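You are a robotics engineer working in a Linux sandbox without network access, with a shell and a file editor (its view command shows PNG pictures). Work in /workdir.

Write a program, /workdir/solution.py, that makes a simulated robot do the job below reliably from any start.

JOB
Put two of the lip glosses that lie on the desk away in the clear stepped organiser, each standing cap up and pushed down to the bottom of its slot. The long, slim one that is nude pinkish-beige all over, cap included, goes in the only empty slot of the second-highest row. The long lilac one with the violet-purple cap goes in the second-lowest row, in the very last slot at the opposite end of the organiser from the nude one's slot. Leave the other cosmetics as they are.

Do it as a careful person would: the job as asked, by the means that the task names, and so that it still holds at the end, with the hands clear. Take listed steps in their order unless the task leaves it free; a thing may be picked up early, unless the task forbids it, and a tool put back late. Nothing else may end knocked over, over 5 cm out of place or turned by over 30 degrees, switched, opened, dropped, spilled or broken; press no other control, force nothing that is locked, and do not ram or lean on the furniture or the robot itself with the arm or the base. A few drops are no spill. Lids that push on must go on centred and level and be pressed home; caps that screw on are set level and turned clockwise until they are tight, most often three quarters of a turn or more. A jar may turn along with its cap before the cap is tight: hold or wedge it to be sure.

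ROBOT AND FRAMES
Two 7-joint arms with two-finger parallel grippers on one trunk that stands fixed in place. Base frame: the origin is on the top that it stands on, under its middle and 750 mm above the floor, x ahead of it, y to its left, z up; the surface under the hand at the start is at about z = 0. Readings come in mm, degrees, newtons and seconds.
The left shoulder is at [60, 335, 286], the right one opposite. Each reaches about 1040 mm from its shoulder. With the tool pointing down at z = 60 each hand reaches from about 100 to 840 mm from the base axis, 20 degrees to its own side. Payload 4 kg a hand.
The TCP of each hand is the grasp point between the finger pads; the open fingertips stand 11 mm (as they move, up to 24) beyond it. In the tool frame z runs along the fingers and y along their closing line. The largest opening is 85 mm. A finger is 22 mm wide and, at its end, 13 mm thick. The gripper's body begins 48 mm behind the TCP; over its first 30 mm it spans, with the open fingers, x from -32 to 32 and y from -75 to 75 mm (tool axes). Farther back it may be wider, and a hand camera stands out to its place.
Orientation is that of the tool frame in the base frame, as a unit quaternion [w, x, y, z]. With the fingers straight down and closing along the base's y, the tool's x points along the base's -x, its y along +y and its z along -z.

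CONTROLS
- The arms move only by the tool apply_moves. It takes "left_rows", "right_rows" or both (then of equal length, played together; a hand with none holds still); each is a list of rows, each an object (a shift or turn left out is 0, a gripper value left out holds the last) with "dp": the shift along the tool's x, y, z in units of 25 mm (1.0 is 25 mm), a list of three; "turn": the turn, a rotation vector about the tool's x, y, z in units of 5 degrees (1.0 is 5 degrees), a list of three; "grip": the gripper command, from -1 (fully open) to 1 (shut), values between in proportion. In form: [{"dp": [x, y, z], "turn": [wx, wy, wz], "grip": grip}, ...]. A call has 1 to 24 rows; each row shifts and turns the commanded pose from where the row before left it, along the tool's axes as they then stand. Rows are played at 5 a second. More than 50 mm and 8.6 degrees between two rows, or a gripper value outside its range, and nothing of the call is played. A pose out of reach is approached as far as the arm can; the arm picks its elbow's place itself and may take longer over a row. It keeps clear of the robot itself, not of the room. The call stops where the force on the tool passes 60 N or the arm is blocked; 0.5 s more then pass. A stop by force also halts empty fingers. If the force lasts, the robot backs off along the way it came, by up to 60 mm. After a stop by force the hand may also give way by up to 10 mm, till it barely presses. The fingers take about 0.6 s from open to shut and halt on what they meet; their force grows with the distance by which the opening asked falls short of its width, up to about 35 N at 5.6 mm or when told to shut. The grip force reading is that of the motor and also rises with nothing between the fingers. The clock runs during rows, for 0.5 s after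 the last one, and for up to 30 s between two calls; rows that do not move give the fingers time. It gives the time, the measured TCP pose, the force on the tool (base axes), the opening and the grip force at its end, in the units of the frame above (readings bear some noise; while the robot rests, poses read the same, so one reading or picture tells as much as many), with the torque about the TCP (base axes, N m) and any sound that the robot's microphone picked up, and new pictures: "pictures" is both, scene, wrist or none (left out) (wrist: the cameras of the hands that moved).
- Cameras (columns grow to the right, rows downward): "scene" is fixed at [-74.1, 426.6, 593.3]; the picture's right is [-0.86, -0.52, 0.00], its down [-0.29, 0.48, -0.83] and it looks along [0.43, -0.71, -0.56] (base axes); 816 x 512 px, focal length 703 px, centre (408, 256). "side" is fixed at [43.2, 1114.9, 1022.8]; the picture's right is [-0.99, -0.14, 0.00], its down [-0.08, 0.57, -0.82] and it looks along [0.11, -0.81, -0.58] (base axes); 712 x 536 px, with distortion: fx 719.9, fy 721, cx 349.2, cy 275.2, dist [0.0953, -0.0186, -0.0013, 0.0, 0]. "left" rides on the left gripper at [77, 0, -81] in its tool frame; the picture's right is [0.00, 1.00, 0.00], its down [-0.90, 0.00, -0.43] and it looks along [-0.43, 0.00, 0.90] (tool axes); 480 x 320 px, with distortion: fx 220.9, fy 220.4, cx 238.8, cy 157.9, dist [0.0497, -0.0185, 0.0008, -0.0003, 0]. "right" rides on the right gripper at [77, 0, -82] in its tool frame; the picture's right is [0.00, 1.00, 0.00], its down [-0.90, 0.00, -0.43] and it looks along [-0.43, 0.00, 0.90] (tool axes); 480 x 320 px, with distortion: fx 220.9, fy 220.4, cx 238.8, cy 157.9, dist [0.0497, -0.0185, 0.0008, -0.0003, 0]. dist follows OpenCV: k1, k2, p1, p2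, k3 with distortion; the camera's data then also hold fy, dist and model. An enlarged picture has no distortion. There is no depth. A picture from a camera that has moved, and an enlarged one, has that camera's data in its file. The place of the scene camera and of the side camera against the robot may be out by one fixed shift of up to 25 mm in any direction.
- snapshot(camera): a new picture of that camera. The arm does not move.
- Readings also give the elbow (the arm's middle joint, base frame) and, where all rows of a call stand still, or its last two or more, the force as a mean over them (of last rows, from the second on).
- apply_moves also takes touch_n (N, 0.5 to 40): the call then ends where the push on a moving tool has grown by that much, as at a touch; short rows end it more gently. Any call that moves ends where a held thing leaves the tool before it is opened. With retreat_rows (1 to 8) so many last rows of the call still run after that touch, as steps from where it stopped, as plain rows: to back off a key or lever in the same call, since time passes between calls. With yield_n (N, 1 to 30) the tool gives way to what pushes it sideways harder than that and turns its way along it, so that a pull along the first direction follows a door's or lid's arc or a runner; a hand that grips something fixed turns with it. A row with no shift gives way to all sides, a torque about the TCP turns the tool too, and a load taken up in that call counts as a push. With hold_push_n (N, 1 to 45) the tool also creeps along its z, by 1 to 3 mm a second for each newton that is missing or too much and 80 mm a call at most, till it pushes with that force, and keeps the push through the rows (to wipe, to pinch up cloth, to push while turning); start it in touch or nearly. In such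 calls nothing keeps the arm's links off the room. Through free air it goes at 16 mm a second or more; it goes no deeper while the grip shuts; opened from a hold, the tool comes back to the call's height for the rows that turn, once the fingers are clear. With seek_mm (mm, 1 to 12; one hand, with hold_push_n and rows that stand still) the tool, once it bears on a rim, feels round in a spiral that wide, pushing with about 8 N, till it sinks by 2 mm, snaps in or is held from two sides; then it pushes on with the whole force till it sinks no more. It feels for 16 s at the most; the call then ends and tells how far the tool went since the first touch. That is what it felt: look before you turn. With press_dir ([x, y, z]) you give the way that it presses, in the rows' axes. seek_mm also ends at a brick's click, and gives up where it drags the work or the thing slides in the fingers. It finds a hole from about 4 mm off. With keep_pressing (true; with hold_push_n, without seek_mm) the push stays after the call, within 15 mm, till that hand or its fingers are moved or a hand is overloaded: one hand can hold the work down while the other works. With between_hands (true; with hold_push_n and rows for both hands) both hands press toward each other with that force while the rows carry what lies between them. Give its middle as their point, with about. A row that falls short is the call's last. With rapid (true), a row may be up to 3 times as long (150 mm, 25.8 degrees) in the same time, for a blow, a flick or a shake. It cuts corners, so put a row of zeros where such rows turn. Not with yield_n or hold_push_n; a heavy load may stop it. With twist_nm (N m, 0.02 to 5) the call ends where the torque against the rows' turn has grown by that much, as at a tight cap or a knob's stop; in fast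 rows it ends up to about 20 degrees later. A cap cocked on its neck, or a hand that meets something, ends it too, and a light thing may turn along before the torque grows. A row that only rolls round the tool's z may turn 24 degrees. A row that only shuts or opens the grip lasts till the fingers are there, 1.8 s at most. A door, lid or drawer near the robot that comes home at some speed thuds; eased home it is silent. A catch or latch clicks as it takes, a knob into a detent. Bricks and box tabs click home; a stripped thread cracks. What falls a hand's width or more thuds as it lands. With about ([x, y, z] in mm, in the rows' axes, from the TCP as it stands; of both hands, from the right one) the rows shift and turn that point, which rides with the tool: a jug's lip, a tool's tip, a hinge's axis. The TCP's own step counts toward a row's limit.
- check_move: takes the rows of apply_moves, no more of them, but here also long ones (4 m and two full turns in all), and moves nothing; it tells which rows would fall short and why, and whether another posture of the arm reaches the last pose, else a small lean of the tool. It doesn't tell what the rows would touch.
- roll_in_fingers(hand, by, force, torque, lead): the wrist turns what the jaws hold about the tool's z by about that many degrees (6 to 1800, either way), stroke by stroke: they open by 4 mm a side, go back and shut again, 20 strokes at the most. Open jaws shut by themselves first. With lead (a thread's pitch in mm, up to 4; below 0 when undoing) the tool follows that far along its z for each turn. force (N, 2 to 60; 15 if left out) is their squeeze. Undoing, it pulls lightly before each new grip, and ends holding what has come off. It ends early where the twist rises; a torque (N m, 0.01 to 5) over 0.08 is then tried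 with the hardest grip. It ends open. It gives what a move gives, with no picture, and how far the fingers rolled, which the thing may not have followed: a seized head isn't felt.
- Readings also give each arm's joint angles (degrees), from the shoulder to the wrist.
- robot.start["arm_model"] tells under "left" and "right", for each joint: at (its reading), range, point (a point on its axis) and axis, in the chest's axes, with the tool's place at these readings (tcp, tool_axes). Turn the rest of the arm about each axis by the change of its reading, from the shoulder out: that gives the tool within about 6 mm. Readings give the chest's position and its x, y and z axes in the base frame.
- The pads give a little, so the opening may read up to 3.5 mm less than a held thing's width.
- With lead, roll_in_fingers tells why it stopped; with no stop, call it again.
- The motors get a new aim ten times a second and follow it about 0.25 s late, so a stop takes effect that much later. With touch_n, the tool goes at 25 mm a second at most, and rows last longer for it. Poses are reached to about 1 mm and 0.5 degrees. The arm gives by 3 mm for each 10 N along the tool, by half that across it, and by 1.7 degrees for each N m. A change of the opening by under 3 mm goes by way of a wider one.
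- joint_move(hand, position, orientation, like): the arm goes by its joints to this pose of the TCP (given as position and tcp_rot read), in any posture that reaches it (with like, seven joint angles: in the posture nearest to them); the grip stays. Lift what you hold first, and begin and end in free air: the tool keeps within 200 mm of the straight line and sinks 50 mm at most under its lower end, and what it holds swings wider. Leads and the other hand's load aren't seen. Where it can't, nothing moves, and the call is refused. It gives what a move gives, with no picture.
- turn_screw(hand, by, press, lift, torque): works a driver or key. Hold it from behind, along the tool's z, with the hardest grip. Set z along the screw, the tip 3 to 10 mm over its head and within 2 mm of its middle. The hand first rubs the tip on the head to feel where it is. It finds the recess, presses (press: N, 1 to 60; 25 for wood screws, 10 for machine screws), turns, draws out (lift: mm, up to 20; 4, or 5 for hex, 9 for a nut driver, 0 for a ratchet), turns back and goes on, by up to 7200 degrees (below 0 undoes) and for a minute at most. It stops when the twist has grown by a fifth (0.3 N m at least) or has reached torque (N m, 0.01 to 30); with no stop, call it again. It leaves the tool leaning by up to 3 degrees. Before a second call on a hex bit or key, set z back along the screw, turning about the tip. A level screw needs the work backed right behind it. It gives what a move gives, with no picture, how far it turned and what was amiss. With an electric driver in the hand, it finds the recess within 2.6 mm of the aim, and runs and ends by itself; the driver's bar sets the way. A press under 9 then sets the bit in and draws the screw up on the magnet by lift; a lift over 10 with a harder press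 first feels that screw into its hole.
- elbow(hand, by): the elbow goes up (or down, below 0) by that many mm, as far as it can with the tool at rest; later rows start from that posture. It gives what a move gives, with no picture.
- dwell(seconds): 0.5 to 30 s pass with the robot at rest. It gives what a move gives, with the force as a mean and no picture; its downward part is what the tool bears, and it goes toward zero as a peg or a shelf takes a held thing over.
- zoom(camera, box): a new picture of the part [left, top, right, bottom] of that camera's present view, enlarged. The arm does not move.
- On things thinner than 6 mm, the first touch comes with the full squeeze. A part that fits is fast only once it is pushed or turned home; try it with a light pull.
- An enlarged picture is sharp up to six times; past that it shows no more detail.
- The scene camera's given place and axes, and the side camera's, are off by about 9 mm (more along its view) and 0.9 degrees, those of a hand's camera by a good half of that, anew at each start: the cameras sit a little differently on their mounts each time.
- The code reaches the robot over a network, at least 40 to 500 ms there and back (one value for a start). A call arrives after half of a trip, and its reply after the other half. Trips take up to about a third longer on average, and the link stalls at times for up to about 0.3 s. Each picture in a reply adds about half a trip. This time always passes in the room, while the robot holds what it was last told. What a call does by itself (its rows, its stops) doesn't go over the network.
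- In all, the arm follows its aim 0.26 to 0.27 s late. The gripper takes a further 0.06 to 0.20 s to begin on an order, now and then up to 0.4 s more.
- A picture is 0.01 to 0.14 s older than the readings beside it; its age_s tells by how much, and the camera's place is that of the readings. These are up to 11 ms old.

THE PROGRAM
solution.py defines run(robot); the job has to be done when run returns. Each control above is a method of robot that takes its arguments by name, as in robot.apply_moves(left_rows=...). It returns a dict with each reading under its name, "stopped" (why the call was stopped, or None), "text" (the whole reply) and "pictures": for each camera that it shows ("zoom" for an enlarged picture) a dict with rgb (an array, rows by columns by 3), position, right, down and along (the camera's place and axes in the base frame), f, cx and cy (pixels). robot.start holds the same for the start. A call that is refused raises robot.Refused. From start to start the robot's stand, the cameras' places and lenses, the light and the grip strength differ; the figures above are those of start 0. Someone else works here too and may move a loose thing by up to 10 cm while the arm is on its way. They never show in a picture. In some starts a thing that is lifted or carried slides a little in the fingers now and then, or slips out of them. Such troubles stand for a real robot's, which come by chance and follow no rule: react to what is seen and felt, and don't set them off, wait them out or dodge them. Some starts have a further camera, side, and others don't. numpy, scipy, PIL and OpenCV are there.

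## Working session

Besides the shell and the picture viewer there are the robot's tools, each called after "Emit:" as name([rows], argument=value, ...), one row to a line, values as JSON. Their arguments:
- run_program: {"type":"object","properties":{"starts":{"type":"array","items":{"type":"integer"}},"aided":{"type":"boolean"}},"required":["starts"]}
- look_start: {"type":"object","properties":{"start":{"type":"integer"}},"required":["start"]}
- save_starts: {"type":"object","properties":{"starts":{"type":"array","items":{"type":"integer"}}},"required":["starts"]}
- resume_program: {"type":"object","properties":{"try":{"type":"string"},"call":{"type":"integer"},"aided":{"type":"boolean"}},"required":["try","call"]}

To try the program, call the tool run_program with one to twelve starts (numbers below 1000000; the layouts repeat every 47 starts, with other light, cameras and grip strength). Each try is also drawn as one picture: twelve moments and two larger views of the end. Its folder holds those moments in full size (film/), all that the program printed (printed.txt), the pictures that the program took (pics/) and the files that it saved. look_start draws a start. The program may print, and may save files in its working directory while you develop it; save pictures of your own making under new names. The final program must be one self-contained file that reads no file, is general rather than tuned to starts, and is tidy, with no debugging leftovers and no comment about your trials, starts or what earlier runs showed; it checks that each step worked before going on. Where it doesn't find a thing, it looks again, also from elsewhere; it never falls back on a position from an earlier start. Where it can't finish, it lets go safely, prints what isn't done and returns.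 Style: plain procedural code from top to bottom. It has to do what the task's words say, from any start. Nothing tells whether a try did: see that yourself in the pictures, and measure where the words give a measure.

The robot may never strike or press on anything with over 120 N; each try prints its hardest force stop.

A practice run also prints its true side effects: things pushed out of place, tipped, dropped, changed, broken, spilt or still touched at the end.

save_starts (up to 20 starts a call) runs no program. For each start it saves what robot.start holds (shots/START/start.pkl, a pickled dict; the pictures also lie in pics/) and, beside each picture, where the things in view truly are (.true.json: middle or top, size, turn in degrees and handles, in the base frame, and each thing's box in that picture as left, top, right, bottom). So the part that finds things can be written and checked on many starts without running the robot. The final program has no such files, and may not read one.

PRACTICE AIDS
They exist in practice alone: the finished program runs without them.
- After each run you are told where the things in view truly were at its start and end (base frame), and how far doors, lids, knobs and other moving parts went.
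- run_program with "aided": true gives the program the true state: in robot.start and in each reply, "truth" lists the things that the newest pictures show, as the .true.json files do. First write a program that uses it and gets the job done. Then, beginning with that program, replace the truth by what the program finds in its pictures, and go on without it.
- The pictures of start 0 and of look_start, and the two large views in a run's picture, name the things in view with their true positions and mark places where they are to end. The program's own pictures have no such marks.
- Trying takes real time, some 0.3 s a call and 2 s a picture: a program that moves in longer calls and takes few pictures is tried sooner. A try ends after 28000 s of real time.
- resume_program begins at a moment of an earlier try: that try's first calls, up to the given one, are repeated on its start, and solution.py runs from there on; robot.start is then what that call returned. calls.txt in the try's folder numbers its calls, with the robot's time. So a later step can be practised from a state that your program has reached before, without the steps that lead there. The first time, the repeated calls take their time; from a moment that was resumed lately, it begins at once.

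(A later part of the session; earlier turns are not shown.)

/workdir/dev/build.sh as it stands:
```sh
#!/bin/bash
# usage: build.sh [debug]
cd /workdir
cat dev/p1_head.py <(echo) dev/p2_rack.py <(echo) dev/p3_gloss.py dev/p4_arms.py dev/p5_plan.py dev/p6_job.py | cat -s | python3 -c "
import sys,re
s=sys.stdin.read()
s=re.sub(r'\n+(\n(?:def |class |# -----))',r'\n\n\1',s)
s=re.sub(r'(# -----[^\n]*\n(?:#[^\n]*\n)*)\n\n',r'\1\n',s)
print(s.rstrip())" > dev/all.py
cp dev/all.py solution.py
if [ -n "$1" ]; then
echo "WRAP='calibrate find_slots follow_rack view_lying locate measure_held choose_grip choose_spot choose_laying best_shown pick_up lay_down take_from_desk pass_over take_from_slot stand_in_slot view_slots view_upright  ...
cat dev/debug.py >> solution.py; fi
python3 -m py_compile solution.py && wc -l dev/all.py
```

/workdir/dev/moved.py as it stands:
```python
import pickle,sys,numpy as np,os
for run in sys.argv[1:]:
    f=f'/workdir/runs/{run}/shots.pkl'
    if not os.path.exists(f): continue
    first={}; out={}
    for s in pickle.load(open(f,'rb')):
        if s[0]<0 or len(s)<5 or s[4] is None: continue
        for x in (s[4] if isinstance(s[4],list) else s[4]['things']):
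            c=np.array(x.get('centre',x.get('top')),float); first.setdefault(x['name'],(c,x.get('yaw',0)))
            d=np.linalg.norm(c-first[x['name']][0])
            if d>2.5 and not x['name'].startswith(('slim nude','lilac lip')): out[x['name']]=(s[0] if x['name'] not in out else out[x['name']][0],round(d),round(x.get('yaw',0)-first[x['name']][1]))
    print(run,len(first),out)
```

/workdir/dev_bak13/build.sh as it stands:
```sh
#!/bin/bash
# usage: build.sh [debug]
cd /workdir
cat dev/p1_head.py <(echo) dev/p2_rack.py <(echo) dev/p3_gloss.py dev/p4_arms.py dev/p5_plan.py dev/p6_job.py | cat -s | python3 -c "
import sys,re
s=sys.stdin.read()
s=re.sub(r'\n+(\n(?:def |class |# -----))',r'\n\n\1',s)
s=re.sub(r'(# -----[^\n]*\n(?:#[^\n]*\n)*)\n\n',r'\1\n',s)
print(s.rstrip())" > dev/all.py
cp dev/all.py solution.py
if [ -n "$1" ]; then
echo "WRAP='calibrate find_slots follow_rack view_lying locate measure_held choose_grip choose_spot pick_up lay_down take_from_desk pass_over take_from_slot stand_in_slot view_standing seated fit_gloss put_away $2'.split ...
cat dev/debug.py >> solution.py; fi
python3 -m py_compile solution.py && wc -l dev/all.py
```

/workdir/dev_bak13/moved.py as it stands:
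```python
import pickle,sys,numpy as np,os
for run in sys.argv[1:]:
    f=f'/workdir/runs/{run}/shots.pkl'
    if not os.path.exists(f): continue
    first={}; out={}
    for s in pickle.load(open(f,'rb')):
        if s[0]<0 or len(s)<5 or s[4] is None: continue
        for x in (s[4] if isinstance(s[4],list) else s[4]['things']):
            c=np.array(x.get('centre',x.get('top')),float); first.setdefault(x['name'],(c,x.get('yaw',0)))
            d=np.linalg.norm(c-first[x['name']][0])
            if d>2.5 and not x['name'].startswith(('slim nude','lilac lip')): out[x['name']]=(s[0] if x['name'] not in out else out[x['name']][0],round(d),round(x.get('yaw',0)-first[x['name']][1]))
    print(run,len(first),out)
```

Emit:
run_program(starts=[64,65,66,67,68,69,70,71,72,73,74,75], aided=true)

```text
start 64: the program ran to its end; ended at 394 s after 168 calls; force stops 0; side effects: none; picture: runs/020_start64/film.png
truly, at the start (base frame, mm): slim nude lip gloss middle [364.0, 76.0, 7.0], turned -83.0 degrees; third row sixth slot top [402.0, -79.0, 16.0], turned -89.0 degrees; lilac lip gloss middle [266.0, 45.0, 8.0], turned -6.0 degrees; second row first slot top [375.0, 50.0, 8.0], turned -89.0 degrees; brick-red lip gloss wand middle [428.0, -80.0, 95.0], turned -90.0 degrees; dove-topped lip gloss wand middle [428.0, -54.0, 93.0], turned -90.0 degrees; pink rosette lip gloss wand middle [427.0, -24.0, 102.0], turned -90.0 degrees; pink pearl lip gloss wand middle [402.0, -55.0, 77.0], turned -90.0 degrees; black-capped terracotta lip gloss wand middle [402.0, -31.0, 78.0], turned -90.0 degrees; dark teal lip gloss wand middle [427.0, 3.0, 103.0], turned -90.0 degrees; brick-red lip gloss middle [428.0, -80.0, 71.0], turned -90.0 degrees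; black-capped rosewood lip gloss wand middle [401.0, -5.0, 78.0], turned -90.0 degrees; dove-topped lip gloss middle [428.0, -53.0, 65.0], turned -90.0 degrees; plum lip gloss wand middle [427.0, 28.0, 103.0], turned -90.0 degrees; pink rosette lip gloss middle [429.0, -24.0, 75.0], turned -90.0 degrees; lilac highlighter pen cap middle [570.0, 365.0, 123.0], turned -58.0 degrees
truly, at the end (base frame, mm): slim nude lip gloss middle [403.0, -79.0, 58.0], turned -179.0 degrees; third row sixth slot top [402.0, -79.0, 16.0], turned -89.0 degrees; lilac lip gloss middle [375.0, 51.0, 44.0], turned 159.0 degrees; second row first slot top [375.0, 50.0, 8.0], turned -89.0 degrees; sweet tub lid middle [451.0, -480.0, 109.0], turned -128.0 degrees; green-capped pen cap middle [552.0, 392.0, 123.0], turned -59.0 degrees; mint pen cap middle [566.0, 421.0, 130.0], turned -59.0 degrees; grey-capped pen cap middle [557.0, 376.0, 119.0], turned -59.0 degrees; grey-blue click pen button middle [598.0, 426.0, 168.0], slid to -0.0 (shut 0.0, open 5.0); lilac highlighter pen cap middle [570.0, 365.0, 123.0], turned -58.0 degrees; short black pen cap middle [581.0, 425.0, 123.0], turned -58.0 degrees; white and lime pen button middle [614.0, 413.0, 166.0], slid to -0.0 (shut 0.0, open 5.0); black sunglasses middle [548.0, -331.0, 94.0], turned -98.0 degrees; gold pen cap middle [618.0, 396.0, 148.0], turned -59.0 degrees; red sweet tub middle [451.0, -480.0, 56.0], turned -128.0 degrees; cream jar lid middle [298.0, -473.0, 50.0], turned -115.0 degrees
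truly, parts that move: white and lime pen button slides from 0 (shut) to 5 (open) mm: -0 at the start, -0 to -0 on the way, -0 at the end; grey-blue click pen button slides from 0 (shut) to 5 (open) mm: -0 at the start, -0 to -0 on the way, -0 at the end
The nude gloss stands in its slot.
The lilac gloss stands in its slot.

start 65: the program ran to its end; ended at 367 s after 170 calls; force stops 0; side effects: none; picture: runs/020_start65/film.png
truly, at the start (base frame, mm): slim nude lip gloss middle [364.0, 26.0, 7.0], turned -83.0 degrees; third row sixth slot top [402.0, -129.0, 16.0], turned -89.0 degrees; lilac lip gloss middle [266.0, -5.0, 8.0], turned -6.0 degrees; second row first slot top [375.0, 0.0, 8.0], turned -89.0 degrees; grey-blue glasses sleeve middle [593.0, -345.0, 122.0], turned -90.0 degrees; black sunglasses middle [548.0, -381.0, 94.0], turned -98.0 degrees; small wire sunglasses middle [528.0, -331.0, 65.0], turned -90.0 degrees; pale pink basket left handle middle [569.0, -290.0, 79.0], turned to -0.0 degrees (shut 0.0, open 104.0); brick-red lip gloss wand middle [428.0, -130.0, 95.0], turned -90.0 degrees; pale pink basket right handle middle [569.0, -401.0, 79.0], turned to -0.0 degrees (shut 0.0, open 104.0); beige square lip gloss wand middle [427.0, 0.0, 103.0], turned -90.0 degrees; blue tissue pack middle [556.0, -302.0, 35.0], turned -89.0 degrees; dove-topped lip gloss wand middle [428.0, -104.0, 93.0], turned -90.0 degrees; lens wipe box middle [544.0, -325.0, 32.0], turned -90.0 degrees; small black hard case middle [587.0, -335.0, 50.0], turned -90.0 degrees; black spectacle case middle [586.0, -380.0, 62.0], turned -90.0 degrees
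truly, at the end (base frame, mm): slim nude lip gloss middle [402.0, -129.0, 58.0], turned -178.0 degrees; third row sixth slot top [402.0, -129.0, 16.0], turned -89.0 degrees; lilac lip gloss middle [375.0, 0.0, 44.0], turned 157.0 degrees; second row first slot top [375.0, 0.0, 8.0], turned -89.0 degrees; sweet tub lid middle [451.0, -530.0, 109.0], turned -128.0 degrees; mint pen cap middle [566.0, 371.0, 130.0], turned -59.0 degrees; green-capped pen cap middle [552.0, 342.0, 123.0], turned -59.0 degrees; grey-blue click pen button middle [598.0, 376.0, 168.0], slid to -0.0 (shut 0.0, open 5.0); grey-capped pen cap middle [557.0, 326.0, 119.0], turned -59.0 degrees; black sunglasses middle [548.0, -381.0, 94.0], turned -98.0 degrees; short black pen cap middle [581.0, 375.0, 123.0], turned -58.0 degrees; lilac highlighter pen cap middle [570.0, 315.0, 123.0], turned -58.0 degrees; grey-blue glasses sleeve middle [593.0, -345.0, 122.0], turned -90.0 degrees; gold pen cap middle [618.0, 346.0, 148.0], turned -59.0 degrees; small wire sunglasses middle [528.0, -331.0, 65.0], turned -90.0 degrees; powder compact lid middle [400.0, -466.0, 25.0], turned to 0.1 degrees (shut 0.0, open 100.0)
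truly, parts that move: pale pink basket left handle turns from 0 (shut) to 104 (open) degrees: -0 at the start, -0 to -0 on the way, -0 at the end; pale pink basket right handle turns from 0 (shut) to 104 (open) degrees: -0 at the start, -0 to -0 on the way, -0 at the end; powder compact lid turns from 0 (shut) to 100 (open) degrees: 0.1 at the start, 0.1 to 0.1 on the way, 0.1 at the end; grey-blue click pen button slides from 0 (shut) to 5 (open) mm: -0 at the start, -0 to -0 on the way, -0 at the end
The nude gloss stands in its slot.
The lilac gloss stands in its slot.

start 66: the program ran to its end; ended at 397 s after 176 calls; force stops 0; side effects: none; picture: runs/020_start66/film.png
truly, at the start (base frame, mm): slim nude lip gloss middle [364.0, 126.0, 7.0], turned -83.0 degrees; third row sixth slot top [402.0, -29.0, 16.0], turned -89.0 degrees; lilac lip gloss middle [266.0, 95.0, 8.0], turned -6.0 degrees; second row first slot top [375.0, 100.0, 8.0], turned -89.0 degrees; lilac highlighter pen cap middle [570.0, 415.0, 123.0], turned -58.0 degrees; grey-capped pen cap middle [557.0, 426.0, 119.0], turned -59.0 degrees; green-capped pen cap middle [552.0, 442.0, 123.0], turned -59.0 degrees; grey-blue click pen button middle [598.0, 476.0, 168.0], slid to -0.0 (shut 0.0, open 5.0); mint pen cap middle [566.0, 471.0, 130.0], turned -59.0 degrees; white and lime pen button middle [614.0, 463.0, 166.0], slid to -0.0 (shut 0.0, open 5.0); black gel pen cap middle [615.0, 430.0, 138.0], turned -59.0 degrees; gold pen cap middle [618.0, 446.0, 148.0], turned -59.0 degrees; short black pen cap middle [582.0, 475.0, 123.0], turned -58.0 degrees; brick-red lip gloss wand middle [428.0, -30.0, 95.0], turned -90.0 degrees; pink rosette lip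 gloss wand middle [427.0, 26.0, 102.0], turned -90.0 degrees; pink spotted pen middle [601.0, 418.0, 92.0], turned -59.0 degrees
truly, at the end (base frame, mm): slim nude lip gloss middle [402.0, -29.0, 58.0], turned -179.0 degrees; third row sixth slot top [402.0, -29.0, 16.0], turned -89.0 degrees; lilac lip gloss middle [373.0, 99.0, 44.0], turned 155.0 degrees; second row first slot top [375.0, 100.0, 8.0], turned -89.0 degrees; sweet tub lid middle [451.0, -430.0, 109.0], turned -128.0 degrees; green-capped pen cap middle [552.0, 442.0, 123.0], turned -59.0 degrees; grey-capped pen cap middle [557.0, 426.0, 119.0], turned -59.0 degrees; lilac highlighter pen cap middle [570.0, 415.0, 123.0], turned -58.0 degrees; mint pen cap middle [566.0, 471.0, 130.0], turned -59.0 degrees; grey-blue click pen button middle [598.0, 476.0, 168.0], slid to -0.0 (shut 0.0, open 5.0); red sweet tub middle [451.0, -430.0, 56.0], turned -128.0 degrees; cream jar lid middle [298.0, -423.0, 50.0], turned -115.0 degrees; white and lime pen button middle [614.0, 463.0, 166.0], slid to -0.0 (shut 0.0, open 5.0); short black pen cap middle [582.0, 475.0, 123.0], turned -58.0 degrees; gold pen cap middle [618.0, 446.0, 148.0], turned -59.0 degrees; black gel pen cap middle [615.0, 430.0, 138.0], turned -59.0 degrees
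truly, parts that move: grey-blue click pen button slides from 0 (shut) to 5 (open) mm: -0 at the start, -0 to -0 on the way, -0 at the end; white and lime pen button slides from 0 (shut) to 5 (open) mm: -0 at the start, -0 to -0 on the way, -0 at the end; powder compact lid turns from 0 (shut) to 100 (open) degrees: 0.1 at the start, 0.1 to 0.1 on the way, 0.1 at the end
The nude gloss stands in its slot.
The lilac gloss stands in its slot.

start 67: the program ran to its end; ended at 349 s after 170 calls; force stops 0; side effects: none; picture: runs/020_start67/film.png
truly, at the start (base frame, mm): slim nude lip gloss middle [364.0, 76.0, 7.0], turned -83.0 degrees; third row sixth slot top [402.0, -79.0, 16.0], turned -89.0 degrees; lilac lip gloss middle [266.0, 45.0, 8.0], turned -6.0 degrees; second row first slot top [375.0, 50.0, 8.0], turned -89.0 degrees; brick-red lip gloss wand middle [428.0, -80.0, 95.0], turned -90.0 degrees; pink rosette lip gloss wand middle [427.0, -24.0, 102.0], turned -90.0 degrees; dark teal lip gloss wand middle [427.0, 3.0, 103.0], turned -90.0 degrees; dove-topped lip gloss wand middle [428.0, -54.0, 93.0], turned -90.0 degrees; beige square lip gloss wand middle [427.0, 50.0, 103.0], turned -90.0 degrees; pink pearl lip gloss wand middle [402.0, -55.0, 77.0], turned -90.0 degrees; plum lip gloss wand middle [427.0, 28.0, 103.0], turned -90.0 degrees; black-capped terracotta lip gloss wand middle [402.0, -31.0, 78.0], turned -90.0 degrees; black-capped rosewood lip gloss wand middle [401.0, -5.0, 78.0], turned -90.0 degrees; square dusty pink lip gloss wand middle [401.0, 49.0, 79.0], turned -90.0 degrees; brick-red lip gloss middle [428.0, -80.0, 71.0], turned -90.0 degrees; square mauve-pink lip gloss wand middle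 [401.0, 23.0, 78.0], turned -90.0 degrees
truly, at the end (base frame, mm): slim nude lip gloss middle [403.0, -79.0, 58.0], turned 180.0 degrees; third row sixth slot top [402.0, -79.0, 16.0], turned -89.0 degrees; lilac lip gloss middle [375.0, 51.0, 44.0], turned 158.0 degrees; second row first slot top [375.0, 50.0, 8.0], turned -89.0 degrees; sweet tub lid middle [451.0, -480.0, 109.0], turned -128.0 degrees; green-capped pen cap middle [552.0, 392.0, 123.0], turned -59.0 degrees; mint pen cap middle [566.0, 421.0, 130.0], turned -59.0 degrees; grey-capped pen cap middle [557.0, 376.0, 119.0], turned -59.0 degrees; grey-blue click pen button middle [598.0, 426.0, 168.0], slid to -0.0 (shut 0.0, open 5.0); lilac highlighter pen cap middle [570.0, 365.0, 123.0], turned -58.0 degrees; short black pen cap middle [581.0, 425.0, 123.0], turned -58.0 degrees; white and lime pen button middle [614.0, 413.0, 166.0], slid to -0.0 (shut 0.0, open 5.0); black sunglasses middle [548.0, -331.0, 94.0], turned -98.0 degrees; gold pen cap middle [618.0, 396.0, 148.0], turned -59.0 degrees; cream jar lid middle [298.0, -473.0, 50.0], turned -115.0 degrees; red sweet tub middle [451.0, -480.0, 56.0], turned -128.0 degrees
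truly, parts that move: powder compact lid turns from 0 (shut) to 100 (open) degrees: 0.1 at the start, 0.1 to 0.1 on the way, 0.1 at the end; grey-blue basket left handle turns from 0 (shut) to 104 (open) degrees: -0 at the start, -0 to -0 on the way, -0 at the end; grey-blue click pen button slides from 0 (shut) to 5 (open) mm: -0 at the start, -0 to -0 on the way, -0 at the end; white and lime pen button slides from 0 (shut) to 5 (open) mm: -0 at the start, -0 to -0 on the way, -0 at the end
The nude gloss stands in its slot.
The lilac gloss stands in its slot.

start 68: the program ran to its end; ended at 425 s after 196 calls; force stops 0; side effects: none; picture: runs/020_start68/film.png
truly, at the start (base frame, mm): slim nude lip gloss middle [364.0, 26.0, 7.0], turned -83.0 degrees; third row sixth slot top [402.0, -129.0, 16.0], turned -89.0 degrees; lilac lip gloss middle [266.0, -5.0, 8.0], turned -6.0 degrees; second row first slot top [375.0, 0.0, 8.0], turned -89.0 degrees; grey-blue glasses sleeve middle [593.0, -345.0, 122.0], turned -90.0 degrees; black sunglasses middle [548.0, -381.0, 94.0], turned -98.0 degrees; pale pink basket left handle middle [569.0, -290.0, 79.0], turned to -0.0 degrees (shut 0.0, open 104.0); small wire sunglasses middle [528.0, -331.0, 65.0], turned -90.0 degrees; pale pink basket right handle middle [569.0, -401.0, 79.0], turned to -0.0 degrees (shut 0.0, open 104.0); small black hard case middle [587.0, -335.0, 50.0], turned -90.0 degrees; blue tissue pack middle [556.0, -302.0, 35.0], turned -89.0 degrees; black spectacle case middle [586.0, -380.0, 62.0], turned -90.0 degrees; lens wipe box middle [544.0, -325.0, 32.0], turned -90.0 degrees; brick-red lip gloss wand middle [428.0, -130.0, 95.0], turned -90.0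 degrees; beige square lip gloss wand middle [427.0, 0.0, 103.0], turned -90.0 degrees; pale pink basket middle [569.0, -346.0, 38.0], turned -90.0 degrees
truly, at the end (base frame, mm): slim nude lip gloss middle [404.0, -128.0, 58.0], turned 180.0 degrees; third row sixth slot top [402.0, -129.0, 16.0], turned -89.0 degrees; lilac lip gloss middle [376.0, -1.0, 44.0], turned 88.0 degrees; second row first slot top [375.0, 0.0, 8.0], turned -89.0 degrees; sweet tub lid middle [451.0, -530.0, 109.0], turned -128.0 degrees; green-capped pen cap middle [552.0, 342.0, 123.0], turned -59.0 degrees; mint pen cap middle [566.0, 371.0, 130.0], turned -59.0 degrees; grey-blue click pen button middle [598.0, 376.0, 168.0], slid to -0.0 (shut 0.0, open 5.0); black sunglasses middle [548.0, -381.0, 94.0], turned -98.0 degrees; grey-capped pen cap middle [557.0, 326.0, 119.0], turned -59.0 degrees; short black pen cap middle [581.0, 375.0, 123.0], turned -58.0 degrees; lilac highlighter pen cap middle [570.0, 315.0, 123.0], turned -58.0 degrees; white and lime pen button middle [614.0, 363.0, 166.0], slid to -0.0 (shut 0.0, open 5.0); grey-blue glasses sleeve middle [593.0, -345.0, 122.0], turned -90.0 degrees; small wire sunglasses middle [528.0, -331.0, 65.0], turned -90.0 degrees; gold pen cap middle [618.0, 346.0, 148.0], turned -59.0 degrees
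truly, parts that move: pale pink basket left handle turns from 0 (shut) to 104 (open) degrees: -0 at the start, -0 to -0 on the way, -0 at the end; pale pink basket right handle turns from 0 (shut) to 104 (open) degrees: -0 at the start, -0 to -0 on the way, -0 at the end; powder compact lid turns from 0 (shut) to 100 (open) degrees: 0.1 at the start, 0.1 to 0.1 on the way, 0.1 at the end; grey-blue click pen button slides from 0 (shut) to 5 (open) mm: -0 at the start, -0 to -0 on the way, -0 at the end; white and lime pen button slides from 0 (shut) to 5 (open) mm: -0 at the start, -0 to -0 on the way, -0 at the end
The nude gloss stands in its slot.
Setback with the lilac gloss: it slipped out of the fingers
The lilac gloss stands in its slot.

start 69: the program ran to its end; ended at 365 s after 178 calls; force stops 0; side effects: none; picture: runs/020_start69/film.png
truly, at the start (base frame, mm): slim nude lip gloss middle [364.0, 126.0, 7.0], turned -83.0 degrees; third row sixth slot top [402.0, -29.0, 16.0], turned -89.0 degrees; lilac lip gloss middle [266.0, 95.0, 8.0], turned -6.0 degrees; second row first slot top [375.0, 100.0, 8.0], turned -89.0 degrees; brick-red lip gloss wand middle [428.0, -30.0, 95.0], turned -90.0 degrees; pink rosette lip gloss wand middle [427.0, 26.0, 102.0], turned -90.0 degrees; dove-topped lip gloss wand middle [428.0, -4.0, 93.0], turned -90.0 degrees; dark teal lip gloss wand middle [427.0, 53.0, 103.0], turned -90.0 degrees; pink pearl lip gloss wand middle [402.0, -5.0, 77.0], turned -90.0 degrees; black-capped terracotta lip gloss wand middle [402.0, 19.0, 78.0], turned -90.0 degrees; brick-red lip gloss middle [428.0, -30.0, 71.0], turned -90.0 degrees; plum lip gloss wand middle [427.0, 78.0, 103.0],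 turned -90.0 degrees; black-capped rosewood lip gloss wand middle [401.0, 45.0, 78.0], turned -90.0 degrees; dove-topped lip gloss middle [428.0, -3.0, 65.0], turned -90.0 degrees; pink rosette lip gloss middle [429.0, 26.0, 75.0], turned -90.0 degrees; beige square lip gloss wand middle [427.0, 100.0, 103.0], turned -90.0 degrees
truly, at the end (base frame, mm): slim nude lip gloss middle [401.0, -30.0, 58.0], turned -178.0 degrees; third row sixth slot top [402.0, -29.0, 16.0], turned -89.0 degrees; lilac lip gloss middle [374.0, 100.0, 44.0], turned 156.0 degrees; second row first slot top [375.0, 100.0, 8.0], turned -89.0 degrees; sweet tub lid middle [451.0, -430.0, 109.0], turned -128.0 degrees; green-capped pen cap middle [552.0, 442.0, 123.0], turned -59.0 degrees; grey-capped pen cap middle [557.0, 426.0, 119.0], turned -59.0 degrees; lilac highlighter pen cap middle [570.0, 415.0, 123.0], turned -58.0 degrees; mint pen cap middle [566.0, 471.0, 130.0], turned -59.0 degrees; grey-blue click pen button middle [598.0, 476.0, 168.0], slid to -0.0 (shut 0.0, open 5.0); red sweet tub middle [451.0, -430.0, 56.0], turned -128.0 degrees; cream jar lid middle [298.0, -423.0, 50.0], turned -115.0 degrees; white and lime pen button middle [614.0, 463.0, 166.0], slid to -0.0 (shut 0.0, open 5.0); short black pen cap middle [582.0, 475.0, 123.0], turned -58.0 degrees; powder compact lid middle [400.0, -366.0, 25.0], turned to 0.1 degrees (shut 0.0, open 100.0); gold pen cap middle [618.0, 446.0, 148.0], turned -59.0 degrees
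truly, parts that move: grey-blue click pen button slides from 0 (shut) to 5 (open) mm: -0 at the start, -0 to -0 on the way, -0 at the end; white and lime pen button slides from 0 (shut) to 5 (open) mm: -0 at the start, -0 to -0 on the way, -0 at the end; powder compact lid turns from 0 (shut) to 100 (open) degrees: 0.1 at the start, 0.1 to 0.1 on the way, 0.1 at the end
The nude gloss stands in its slot.
The lilac gloss stands in its slot.

start 70: the program ran to its end; ended at 344 s after 171 calls; force stops 0; side effects: none; picture: runs/020_start70/film.png
truly, at the start (base frame, mm): slim nude lip gloss middle [364.0, 76.0, 7.0], turned -83.0 degrees; third row sixth slot top [402.0, -79.0, 16.0], turned -89.0 degrees; lilac lip gloss middle [266.0, 45.0, 8.0], turned -6.0 degrees; second row first slot top [375.0, 50.0, 8.0], turned -89.0 degrees; grey-blue glasses sleeve middle [593.0, -295.0, 122.0], turned -90.0 degrees; black sunglasses middle [548.0, -331.0, 94.0], turned -98.0 degrees; pale pink basket left handle middle [569.0, -240.0, 79.0], turned to -0.0 degrees (shut 0.0, open 104.0); lilac highlighter pen cap middle [570.0, 365.0, 123.0], turned -58.0 degrees; small wire sunglasses middle [528.0, -281.0, 65.0], turned -90.0 degrees; grey-capped pen cap middle [557.0, 376.0, 119.0], turned -59.0 degrees; green-capped pen cap middle [552.0, 392.0, 123.0], turned -59.0 degrees; brick-red lip gloss wand middle [428.0, -80.0, 95.0], turned -90.0 degrees; gold pen cap middle [618.0, 396.0, 148.0], turned -59.0 degrees; grey-blue click pen button middle [598.0, 426.0, 168.0], slid to -0.0 (shut 0.0, open 5.0); mint pen cap middle [566.0, 421.0, 130.0], turned -59.0 degrees; pale pink basket right handle middle [569.0, -351.0, 79.0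], turned to -0.0 degrees (shut 0.0, open 104.0)
truly, at the end (base frame, mm): slim nude lip gloss middle [403.0, -79.0, 58.0], turned 180.0 degrees; third row sixth slot top [402.0, -79.0, 16.0], turned -89.0 degrees; lilac lip gloss middle [375.0, 49.0, 44.0], turned 158.0 degrees; second row first slot top [375.0, 50.0, 8.0], turned -89.0 degrees; sweet tub lid middle [451.0, -480.0, 109.0], turned -128.0 degrees; green-capped pen cap middle [552.0, 392.0, 123.0], turned -59.0 degrees; mint pen cap middle [566.0, 421.0, 130.0], turned -59.0 degrees; grey-capped pen cap middle [557.0, 376.0, 119.0], turned -59.0 degrees; grey-blue click pen button middle [598.0, 426.0, 168.0], slid to -0.0 (shut 0.0, open 5.0); lilac highlighter pen cap middle [570.0, 365.0, 123.0], turned -58.0 degrees; short black pen cap middle [581.0, 425.0, 123.0], turned -58.0 degrees; black sunglasses middle [548.0, -331.0, 94.0], turned -98.0 degrees; red sweet tub middle [451.0, -480.0, 56.0], turned -128.0 degrees; cream jar lid middle [298.0, -473.0, 50.0], turned -115.0 degrees; gold pen cap middle [618.0, 396.0, 148.0], turned -59.0 degrees; powder compact lid middle [400.0, -416.0, 25.0], turned to 0.1 degrees (shut 0.0, open 100.0)
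truly, parts that move: pale pink basket left handle turns from 0 (shut) to 104 (open) degrees: -0 at the start, -0 to -0 on the way, -0 at the end; grey-blue click pen button slides from 0 (shut) to 5 (open) mm: -0 at the start, -0 to -0 on the way, -0 at the end; pale pink basket right handle turns from 0 (shut) to 104 (open) degrees: -0 at the start, -0 to -0 on the way, -0 at the end; powder compact lid turns from 0 (shut) to 100 (open) degrees: 0.1 at the start, 0.1 to 0.1 on the way, 0.1 at the end
The nude gloss stands in its slot.
The lilac gloss stands in its slot.

start 71: the program ran to its end; ended at 365 s after 172 calls; force stops 0; side effects: none; picture: runs/020_start71/film.png
truly, at the start (base frame, mm): slim nude lip gloss middle [364.0, 26.0, 7.0], turned -83.0 degrees; third row sixth slot top [402.0, -129.0, 16.0], turned -89.0 degrees; lilac lip gloss middle [266.0, -5.0, 8.0], turned -6.0 degrees; second row first slot top [375.0, 0.0, 8.0], turned -89.0 degrees; brick-red lip gloss wand middle [428.0, -130.0, 95.0], turned -90.0 degrees; grey-blue glasses sleeve middle [593.0, -345.0, 122.0], turned -90.0 degrees; beige square lip gloss wand middle [427.0, 0.0, 103.0], turned -90.0 degrees; pale pink basket left handle middle [569.0, -290.0, 79.0], turned to -0.0 degrees (shut 0.0, open 104.0); plum lip gloss wand middle [427.0, -22.0, 103.0], turned -90.0 degrees; black sunglasses middle [548.0, -381.0, 94.0], turned -98.0 degrees; dove-topped lip gloss wand middle [428.0, -104.0, 93.0], turned -90.0 degrees; pink rosette lip gloss wand middle [427.0, -74.0, 102.0], turned -90.0 degrees; small wire sunglasses middle [528.0, -331.0, 65.0], turned -90.0 degrees; square dusty pink lip gloss wand middle [401.0, -1.0, 79.0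], turned -90.0 degrees; pink pearl lip gloss wand middle [402.0, -105.0, 77.0], turned -90.0 degrees; dark teal lip gloss wand middle [427.0, -47.0, 103.0], turned -90.0 degrees
truly, at the end (base frame, mm): slim nude lip gloss middle [402.0, -129.0, 58.0], turned -177.0 degrees; third row sixth slot top [402.0, -129.0, 16.0], turned -89.0 degrees; lilac lip gloss middle [375.0, 0.0, 44.0], turned 157.0 degrees; second row first slot top [375.0, 0.0, 8.0], turned -89.0 degrees; sweet tub lid middle [451.0, -530.0, 109.0], turned -128.0 degrees; mint pen cap middle [566.0, 371.0, 130.0], turned -59.0 degrees; green-capped pen cap middle [552.0, 342.0, 123.0], turned -59.0 degrees; grey-blue click pen button middle [598.0, 376.0, 168.0], slid to -0.0 (shut 0.0, open 5.0); grey-capped pen cap middle [557.0, 326.0, 119.0], turned -59.0 degrees; black sunglasses middle [548.0, -381.0, 94.0], turned -98.0 degrees; short black pen cap middle [581.0, 375.0, 123.0], turned -58.0 degrees; lilac highlighter pen cap middle [570.0, 315.0, 123.0], turned -58.0 degrees; grey-blue glasses sleeve middle [593.0, -345.0, 122.0], turned -90.0 degrees; small wire sunglasses middle [528.0, -331.0, 65.0], turned -90.0 degrees; gold pen cap middle [618.0, 346.0, 148.0], turned -59.0 degrees; powder compact lid middle [400.0, -466.0, 25.0], turned to 0.1 degrees (shut 0.0, open 100.0)
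truly, parts that move: pale pink basket left handle turns from 0 (shut) to 104 (open) degrees: -0 at the start, -0 to -0 on the way, -0 at the end; powder compact lid turns from 0 (shut) to 100 (open) degrees: 0.1 at the start, 0.1 to 0.1 on the way, 0.1 at the end; grey-blue click pen button slides from 0 (shut) to 5 (open) mm: -0 at the start, -0 to -0 on the way, -0 at the end; pale pink basket right handle turns from 0 (shut) to 104 (open) degrees: -0 at the start, -0 to -0 on the way, -0 at the end
The nude gloss stands in its slot.
The lilac gloss stands in its slot.

start 72: the program ran to its end; ended at 421 s after 195 calls; force stops 0; side effects: none; picture: runs/020_start72/film.png
truly, at the start (base frame, mm): slim nude lip gloss middle [364.0, 126.0, 7.0], turned -83.0 degrees; third row sixth slot top [402.0, -29.0, 16.0], turned -89.0 degrees; lilac lip gloss middle [266.0, 95.0, 8.0], turned -6.0 degrees; second row first slot top [375.0, 100.0, 8.0], turned -89.0 degrees; brick-red lip gloss wand middle [428.0, -30.0, 95.0], turned -90.0 degrees; dove-topped lip gloss wand middle [428.0, -4.0, 93.0], turned -90.0 degrees; pink rosette lip gloss wand middle [427.0, 26.0, 102.0], turned -90.0 degrees; pink pearl lip gloss wand middle [402.0, -5.0, 77.0], turned -90.0 degrees; brick-red lip gloss middle [428.0, -30.0, 71.0], turned -90.0 degrees; grey-capped pen cap middle [556.0, 426.0, 119.0], turned -59.0 degrees; black-capped terracotta lip gloss wand middle [402.0, 19.0, 78.0], turned -90.0 degrees; pale pink basket left handle middle [569.0, -190.0, 79.0], turned to -0.0 degrees (shut 0.0, open 104.0); green-capped pen cap middle [552.0, 442.0, 123.0], turned -59.0 degrees; dark teal lip gloss wand middle [427.0, 53.0, 103.0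], turned -90.0 degrees; small wire sunglasses middle [528.0, -231.0, 65.0], turned -90.0 degrees; grey-blue glasses sleeve middle [594.0, -245.0, 122.0], turned -90.0 degrees
truly, at the end (base frame, mm): slim nude lip gloss middle [403.0, -29.0, 58.0], turned -180.0 degrees; third row sixth slot top [402.0, -29.0, 16.0], turned -89.0 degrees; lilac lip gloss middle [376.0, 99.0, 44.0], turned 158.0 degrees; second row first slot top [375.0, 100.0, 8.0], turned -89.0 degrees; sweet tub lid middle [451.0, -429.0, 109.0], turned -128.0 degrees; green-capped pen cap middle [552.0, 442.0, 123.0], turned -59.0 degrees; grey-capped pen cap middle [556.0, 426.0, 119.0], turned -59.0 degrees; mint pen cap middle [566.0, 471.0, 130.0], turned -59.0 degrees; grey-blue click pen button middle [598.0, 477.0, 168.0], slid to -0.0 (shut 0.0, open 5.0); red sweet tub middle [451.0, -429.0, 56.0], turned -128.0 degrees; cream jar lid middle [298.0, -423.0, 50.0], turned -115.0 degrees; white and lime pen button middle [614.0, 463.0, 166.0], slid to -0.0 (shut 0.0, open 5.0); short black pen cap middle [581.0, 475.0, 123.0], turned -58.0 degrees; powder compact lid middle [400.0, -366.0, 25.0], turned to 0.1 degrees (shut 0.0, open 100.0); black sunglasses middle [548.0, -281.0, 94.0], turned -98.0 degrees; grey-blue basket right handle middle [566.0, -451.0, 79.0], turned to -0.0 degrees (shut 0.0, open 104.0)
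truly, parts that move: pale pink basket left handle turns from 0 (shut) to 104 (open) degrees: -0 at the start, -0 to -0 on the way, -0 at the end; grey-blue click pen button slides from 0 (shut) to 5 (open) mm: -0 at the start, -0 to -0 on the way, -0 at the end; white and lime pen button slides from 0 (shut) to 5 (open) mm: -0 at the start, -0 to -0 on the way, -0 at the end; powder compact lid turns from 0 (shut) to 100 (open) degrees: 0.1 at the start, 0.1 to 0.1 on the way, 0.1 at the end; grey-blue basket right handle turns from 0 (shut) to 104 (open) degrees: -0 at the start, -0 to -0 on the way, -0 at the end
Setback with the nude gloss: it slipped out of the fingers
The nude gloss stands in its slot.
The lilac gloss stands in its slot.

start 73: the program ran to its end; ended at 412 s after 216 calls; force stops 0; side effects: none; picture: runs/020_start73/film.png
truly, at the start (base frame, mm): slim nude lip gloss middle [364.0, 76.0, 7.0], turned -83.0 degrees; third row sixth slot top [402.0, -79.0, 16.0], turned -89.0 degrees; lilac lip gloss middle [266.0, 45.0, 8.0], turned -6.0 degrees; second row first slot top [375.0, 50.0, 8.0], turned -89.0 degrees; brick-red lip gloss wand middle [428.0, -80.0, 95.0], turned -90.0 degrees; lilac highlighter pen cap middle [570.0, 365.0, 123.0], turned -58.0 degrees; grey-capped pen cap middle [557.0, 376.0, 119.0], turned -59.0 degrees; green-capped pen cap middle [552.0, 392.0, 123.0], turned -59.0 degrees; pink rosette lip gloss wand middle [427.0, -24.0, 102.0], turned -90.0 degrees; dove-topped lip gloss wand middle [428.0, -54.0, 93.0], turned -90.0 degrees; dark teal lip gloss wand middle [427.0, 3.0, 103.0], turned -90.0 degrees; pink pearl lip gloss wand middle [402.0, -55.0, 77.0], turned -90.0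 degrees; grey-blue click pen button middle [598.0, 426.0, 168.0], slid to -0.0 (shut 0.0, open 5.0); mint pen cap middle [566.0, 421.0, 130.0], turned -59.0 degrees; black-capped terracotta lip gloss wand middle [402.0, -31.0, 78.0], turned -90.0 degrees; pink spotted pen middle [601.0, 368.0, 92.0], turned -59.0 degrees
truly, at the end (base frame, mm): slim nude lip gloss middle [402.0, -78.0, 58.0], turned -179.0 degrees; third row sixth slot top [402.0, -79.0, 16.0], turned -89.0 degrees; lilac lip gloss middle [374.0, 50.0, 44.0], turned 159.0 degrees; second row first slot top [375.0, 50.0, 8.0], turned -89.0 degrees; sweet tub lid middle [451.0, -480.0, 109.0], turned -128.0 degrees; green-capped pen cap middle [552.0, 392.0, 123.0], turned -59.0 degrees; mint pen cap middle [566.0, 421.0, 130.0], turned -59.0 degrees; grey-capped pen cap middle [557.0, 376.0, 119.0], turned -59.0 degrees; grey-blue click pen button middle [598.0, 426.0, 168.0], slid to -0.0 (shut 0.0, open 5.0); lilac highlighter pen cap middle [570.0, 365.0, 123.0], turned -58.0 degrees; short black pen cap middle [581.0, 425.0, 123.0], turned -58.0 degrees; black sunglasses middle [548.0, -331.0, 94.0], turned -98.0 degrees; red sweet tub middle [451.0, -480.0, 56.0], turned -128.0 degrees; cream jar lid middle [298.0, -473.0, 50.0], turned -115.0 degrees; powder compact lid middle [400.0, -416.0, 25.0], turned to 0.1 degrees (shut 0.0, open 100.0); grey-blue basket left handle middle [569.0, -391.0, 79.0], turned to -0.0 degrees (shut 0.0, open 104.0)
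truly, parts that move: grey-blue click pen button slides from 0 (shut) to 5 (open) mm: -0 at the start, -0 to -0 on the way, -0 at the end; powder compact lid turns from 0 (shut) to 100 (open) degrees: 0.1 at the start, 0.1 to 0.1 on the way, 0.1 at the end; grey-blue basket left handle turns from 0 (shut) to 104 (open) degrees: -0 at the start, -0 to -0 on the way, -0 at the end
Setback with the nude gloss: it slipped out of the fingers
The nude gloss stands in its slot.
Setback with the lilac gloss: it slipped out of the fingers
The lilac gloss stands in its slot.

start 74: the program ran to its end; ended at 488 s after 236 calls; force stops 0; side effects: none; picture: runs/020_start74/film.png
truly, at the start (base frame, mm): slim nude lip gloss middle [364.0, 26.0, 7.0], turned -83.0 degrees; third row sixth slot top [402.0, -129.0, 16.0], turned -89.0 degrees; lilac lip gloss middle [266.0, -5.0, 8.0], turned -6.0 degrees; second row first slot top [375.0, 0.0, 8.0], turned -89.0 degrees; beige square lip gloss wand middle [427.0, 0.0, 103.0], turned -90.0 degrees; plum lip gloss wand middle [427.0, -22.0, 103.0], turned -90.0 degrees; square dusty pink lip gloss wand middle [401.0, -1.0, 79.0], turned -90.0 degrees; dark teal lip gloss wand middle [427.0, -47.0, 103.0], turned -90.0 degrees; square mauve-pink lip gloss wand middle [401.0, -27.0, 78.0], turned -90.0 degrees; beige square lip gloss middle [427.0, 0.0, 74.0], turned -90.0 degrees; plum lip gloss middle [427.0, -22.0, 75.0], turned -90.0 degrees; pink rosette lip gloss wand middle [427.0, -74.0, 102.0], turned -90.0 degrees; black-capped rosewood lip gloss wand middle [401.0, -55.0, 78.0], turned -90.0 degrees; square dusty pink lip gloss middle [401.0, -1.0, 54.0], turned -90.0 degrees;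 dark teal lip gloss middle [427.0, -47.0, 75.0], turned -90.0 degrees; blush pink lip gloss wand middle [382.0, 102.0, 9.0], turned -86.0 degrees
truly, at the end (base frame, mm): slim nude lip gloss middle [404.0, -128.0, 58.0], turned -178.0 degrees; third row sixth slot top [402.0, -129.0, 16.0], turned -89.0 degrees; lilac lip gloss middle [375.0, 0.0, 44.0], turned 71.0 degrees; second row first slot top [375.0, 0.0, 8.0], turned -89.0 degrees; sweet tub lid middle [451.0, -530.0, 109.0], turned -128.0 degrees; mint pen cap middle [566.0, 371.0, 130.0], turned -59.0 degrees; green-capped pen cap middle [552.0, 342.0, 123.0], turned -59.0 degrees; grey-blue click pen button middle [598.0, 376.0, 168.0], slid to -0.0 (shut 0.0, open 5.0); grey-capped pen cap middle [557.0, 326.0, 119.0], turned -59.0 degrees; black sunglasses middle [548.0, -381.0, 94.0], turned -98.0 degrees; short black pen cap middle [581.0, 375.0, 123.0], turned -58.0 degrees; lilac highlighter pen cap middle [570.0, 315.0, 123.0], turned -58.0 degrees; grey-blue glasses sleeve middle [593.0, -345.0, 122.0], turned -90.0 degrees; gold pen cap middle [618.0, 346.0, 148.0], turned -59.0 degrees; small wire sunglasses middle [528.0, -331.0, 65.0], turned -90.0 degrees; powder compact lid middle [400.0, -466.0, 25.0], turned to 0.1 degrees (shut 0.0, open 100.0)
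truly, parts that move: grey-blue click pen button slides from 0 (shut) to 5 (open) mm: -0 at the start, -0 to -0 on the way, -0 at the end; white and lime pen button slides from 0 (shut) to 5 (open) mm: -0 at the start, -0 to -0 on the way, -0 at the end; powder compact lid turns from 0 (shut) to 100 (open) degrees: 0.1 at the start, 0.1 to 0.1 on the way, 0.1 at the end
Setback with the nude gloss: it slipped out of the fingers
The nude gloss stands in its slot.
Setback with the lilac gloss: it slipped out of the fingers
Setback with the lilac gloss: it slipped out of the fingers
The lilac gloss stands in its slot.

start 75: the program ran to its end; ended at 421 s after 199 calls; force stops 0; side effects: none; picture: runs/020_start75/film.png
truly, at the start (base frame, mm): slim nude lip gloss middle [364.0, 126.0, 7.0], turned -83.0 degrees; third row sixth slot top [402.0, -29.0, 16.0], turned -89.0 degrees; lilac lip gloss middle [266.0, 95.0, 8.0], turned -6.0 degrees; second row first slot top [375.0, 100.0, 8.0], turned -89.0 degrees; brick-red lip gloss wand middle [428.0, -30.0, 95.0], turned -90.0 degrees; pink rosette lip gloss wand middle [427.0, 26.0, 102.0], turned -90.0 degrees; lilac highlighter pen cap middle [570.0, 415.0, 123.0], turned -58.0 degrees; grey-capped pen cap middle [556.0, 426.0, 119.0], turned -59.0 degrees; dark teal lip gloss wand middle [427.0, 53.0, 103.0], turned -90.0 degrees; green-capped pen cap middle [552.0, 442.0, 123.0], turned -59.0 degrees; dove-topped lip gloss wand middle [428.0, -4.0, 93.0], turned -90.0 degrees; pink pearl lip gloss wand middle [402.0, -5.0, 77.0], turned -90.0 degrees; black-capped terracotta lip gloss wand middle [402.0, 19.0, 78.0], turned -90.0 degrees; plum lip gloss wand middle [427.0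, 78.0, 103.0], turned -90.0 degrees; black-capped rosewood lip gloss wand middle [401.0, 45.0, 78.0], turned -90.0 degrees; mint pen cap middle [566.0, 471.0, 130.0], turned -59.0 degrees
truly, at the end (base frame, mm): slim nude lip gloss middle [402.0, -30.0, 58.0], turned -178.0 degrees; third row sixth slot top [402.0, -29.0, 16.0], turned -89.0 degrees; lilac lip gloss middle [374.0, 99.0, 44.0], turned 159.0 degrees; second row first slot top [375.0, 100.0, 8.0], turned -89.0 degrees; sweet tub lid middle [451.0, -429.0, 109.0], turned -128.0 degrees; green-capped pen cap middle [552.0, 442.0, 123.0], turned -59.0 degrees; grey-capped pen cap middle [556.0, 426.0, 119.0], turned -59.0 degrees; lilac highlighter pen cap middle [570.0, 415.0, 123.0], turned -58.0 degrees; mint pen cap middle [566.0, 471.0, 130.0], turned -59.0 degrees; grey-blue click pen button middle [598.0, 477.0, 168.0], slid to -0.0 (shut 0.0, open 5.0); red sweet tub middle [451.0, -429.0, 56.0], turned -128.0 degrees; cream jar lid middle [298.0, -423.0, 50.0], turned -115.0 degrees; short black pen cap middle [581.0, 475.0, 123.0], turned -58.0 degrees; black gel pen cap middle [615.0, 430.0, 138.0], turned -59.0 degrees; powder compact lid middle [400.0, -366.0, 25.0], turned to 0.1 degrees (shut 0.0, open 100.0); black sunglasses middle [548.0, -281.0, 94.0], turned -98.0 degrees
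truly, parts that move: grey-blue click pen button slides from 0 (shut) to 5 (open) mm: -0 at the start, -0 to -0 on the way, -0 at the end; powder compact lid turns from 0 (shut) to 100 (open) degrees: 0.1 at the start, 0.1 to 0.1 on the way, 0.1 at the end; grey-blue basket right handle turns from 0 (shut) to 104 (open) degrees: -0 at the start, -0 to -0 on the way, -0 at the end
The nude gloss stands in its slot.
Setback with the lilac gloss: a finger came down on something
The lilac gloss stands in its slot.
```

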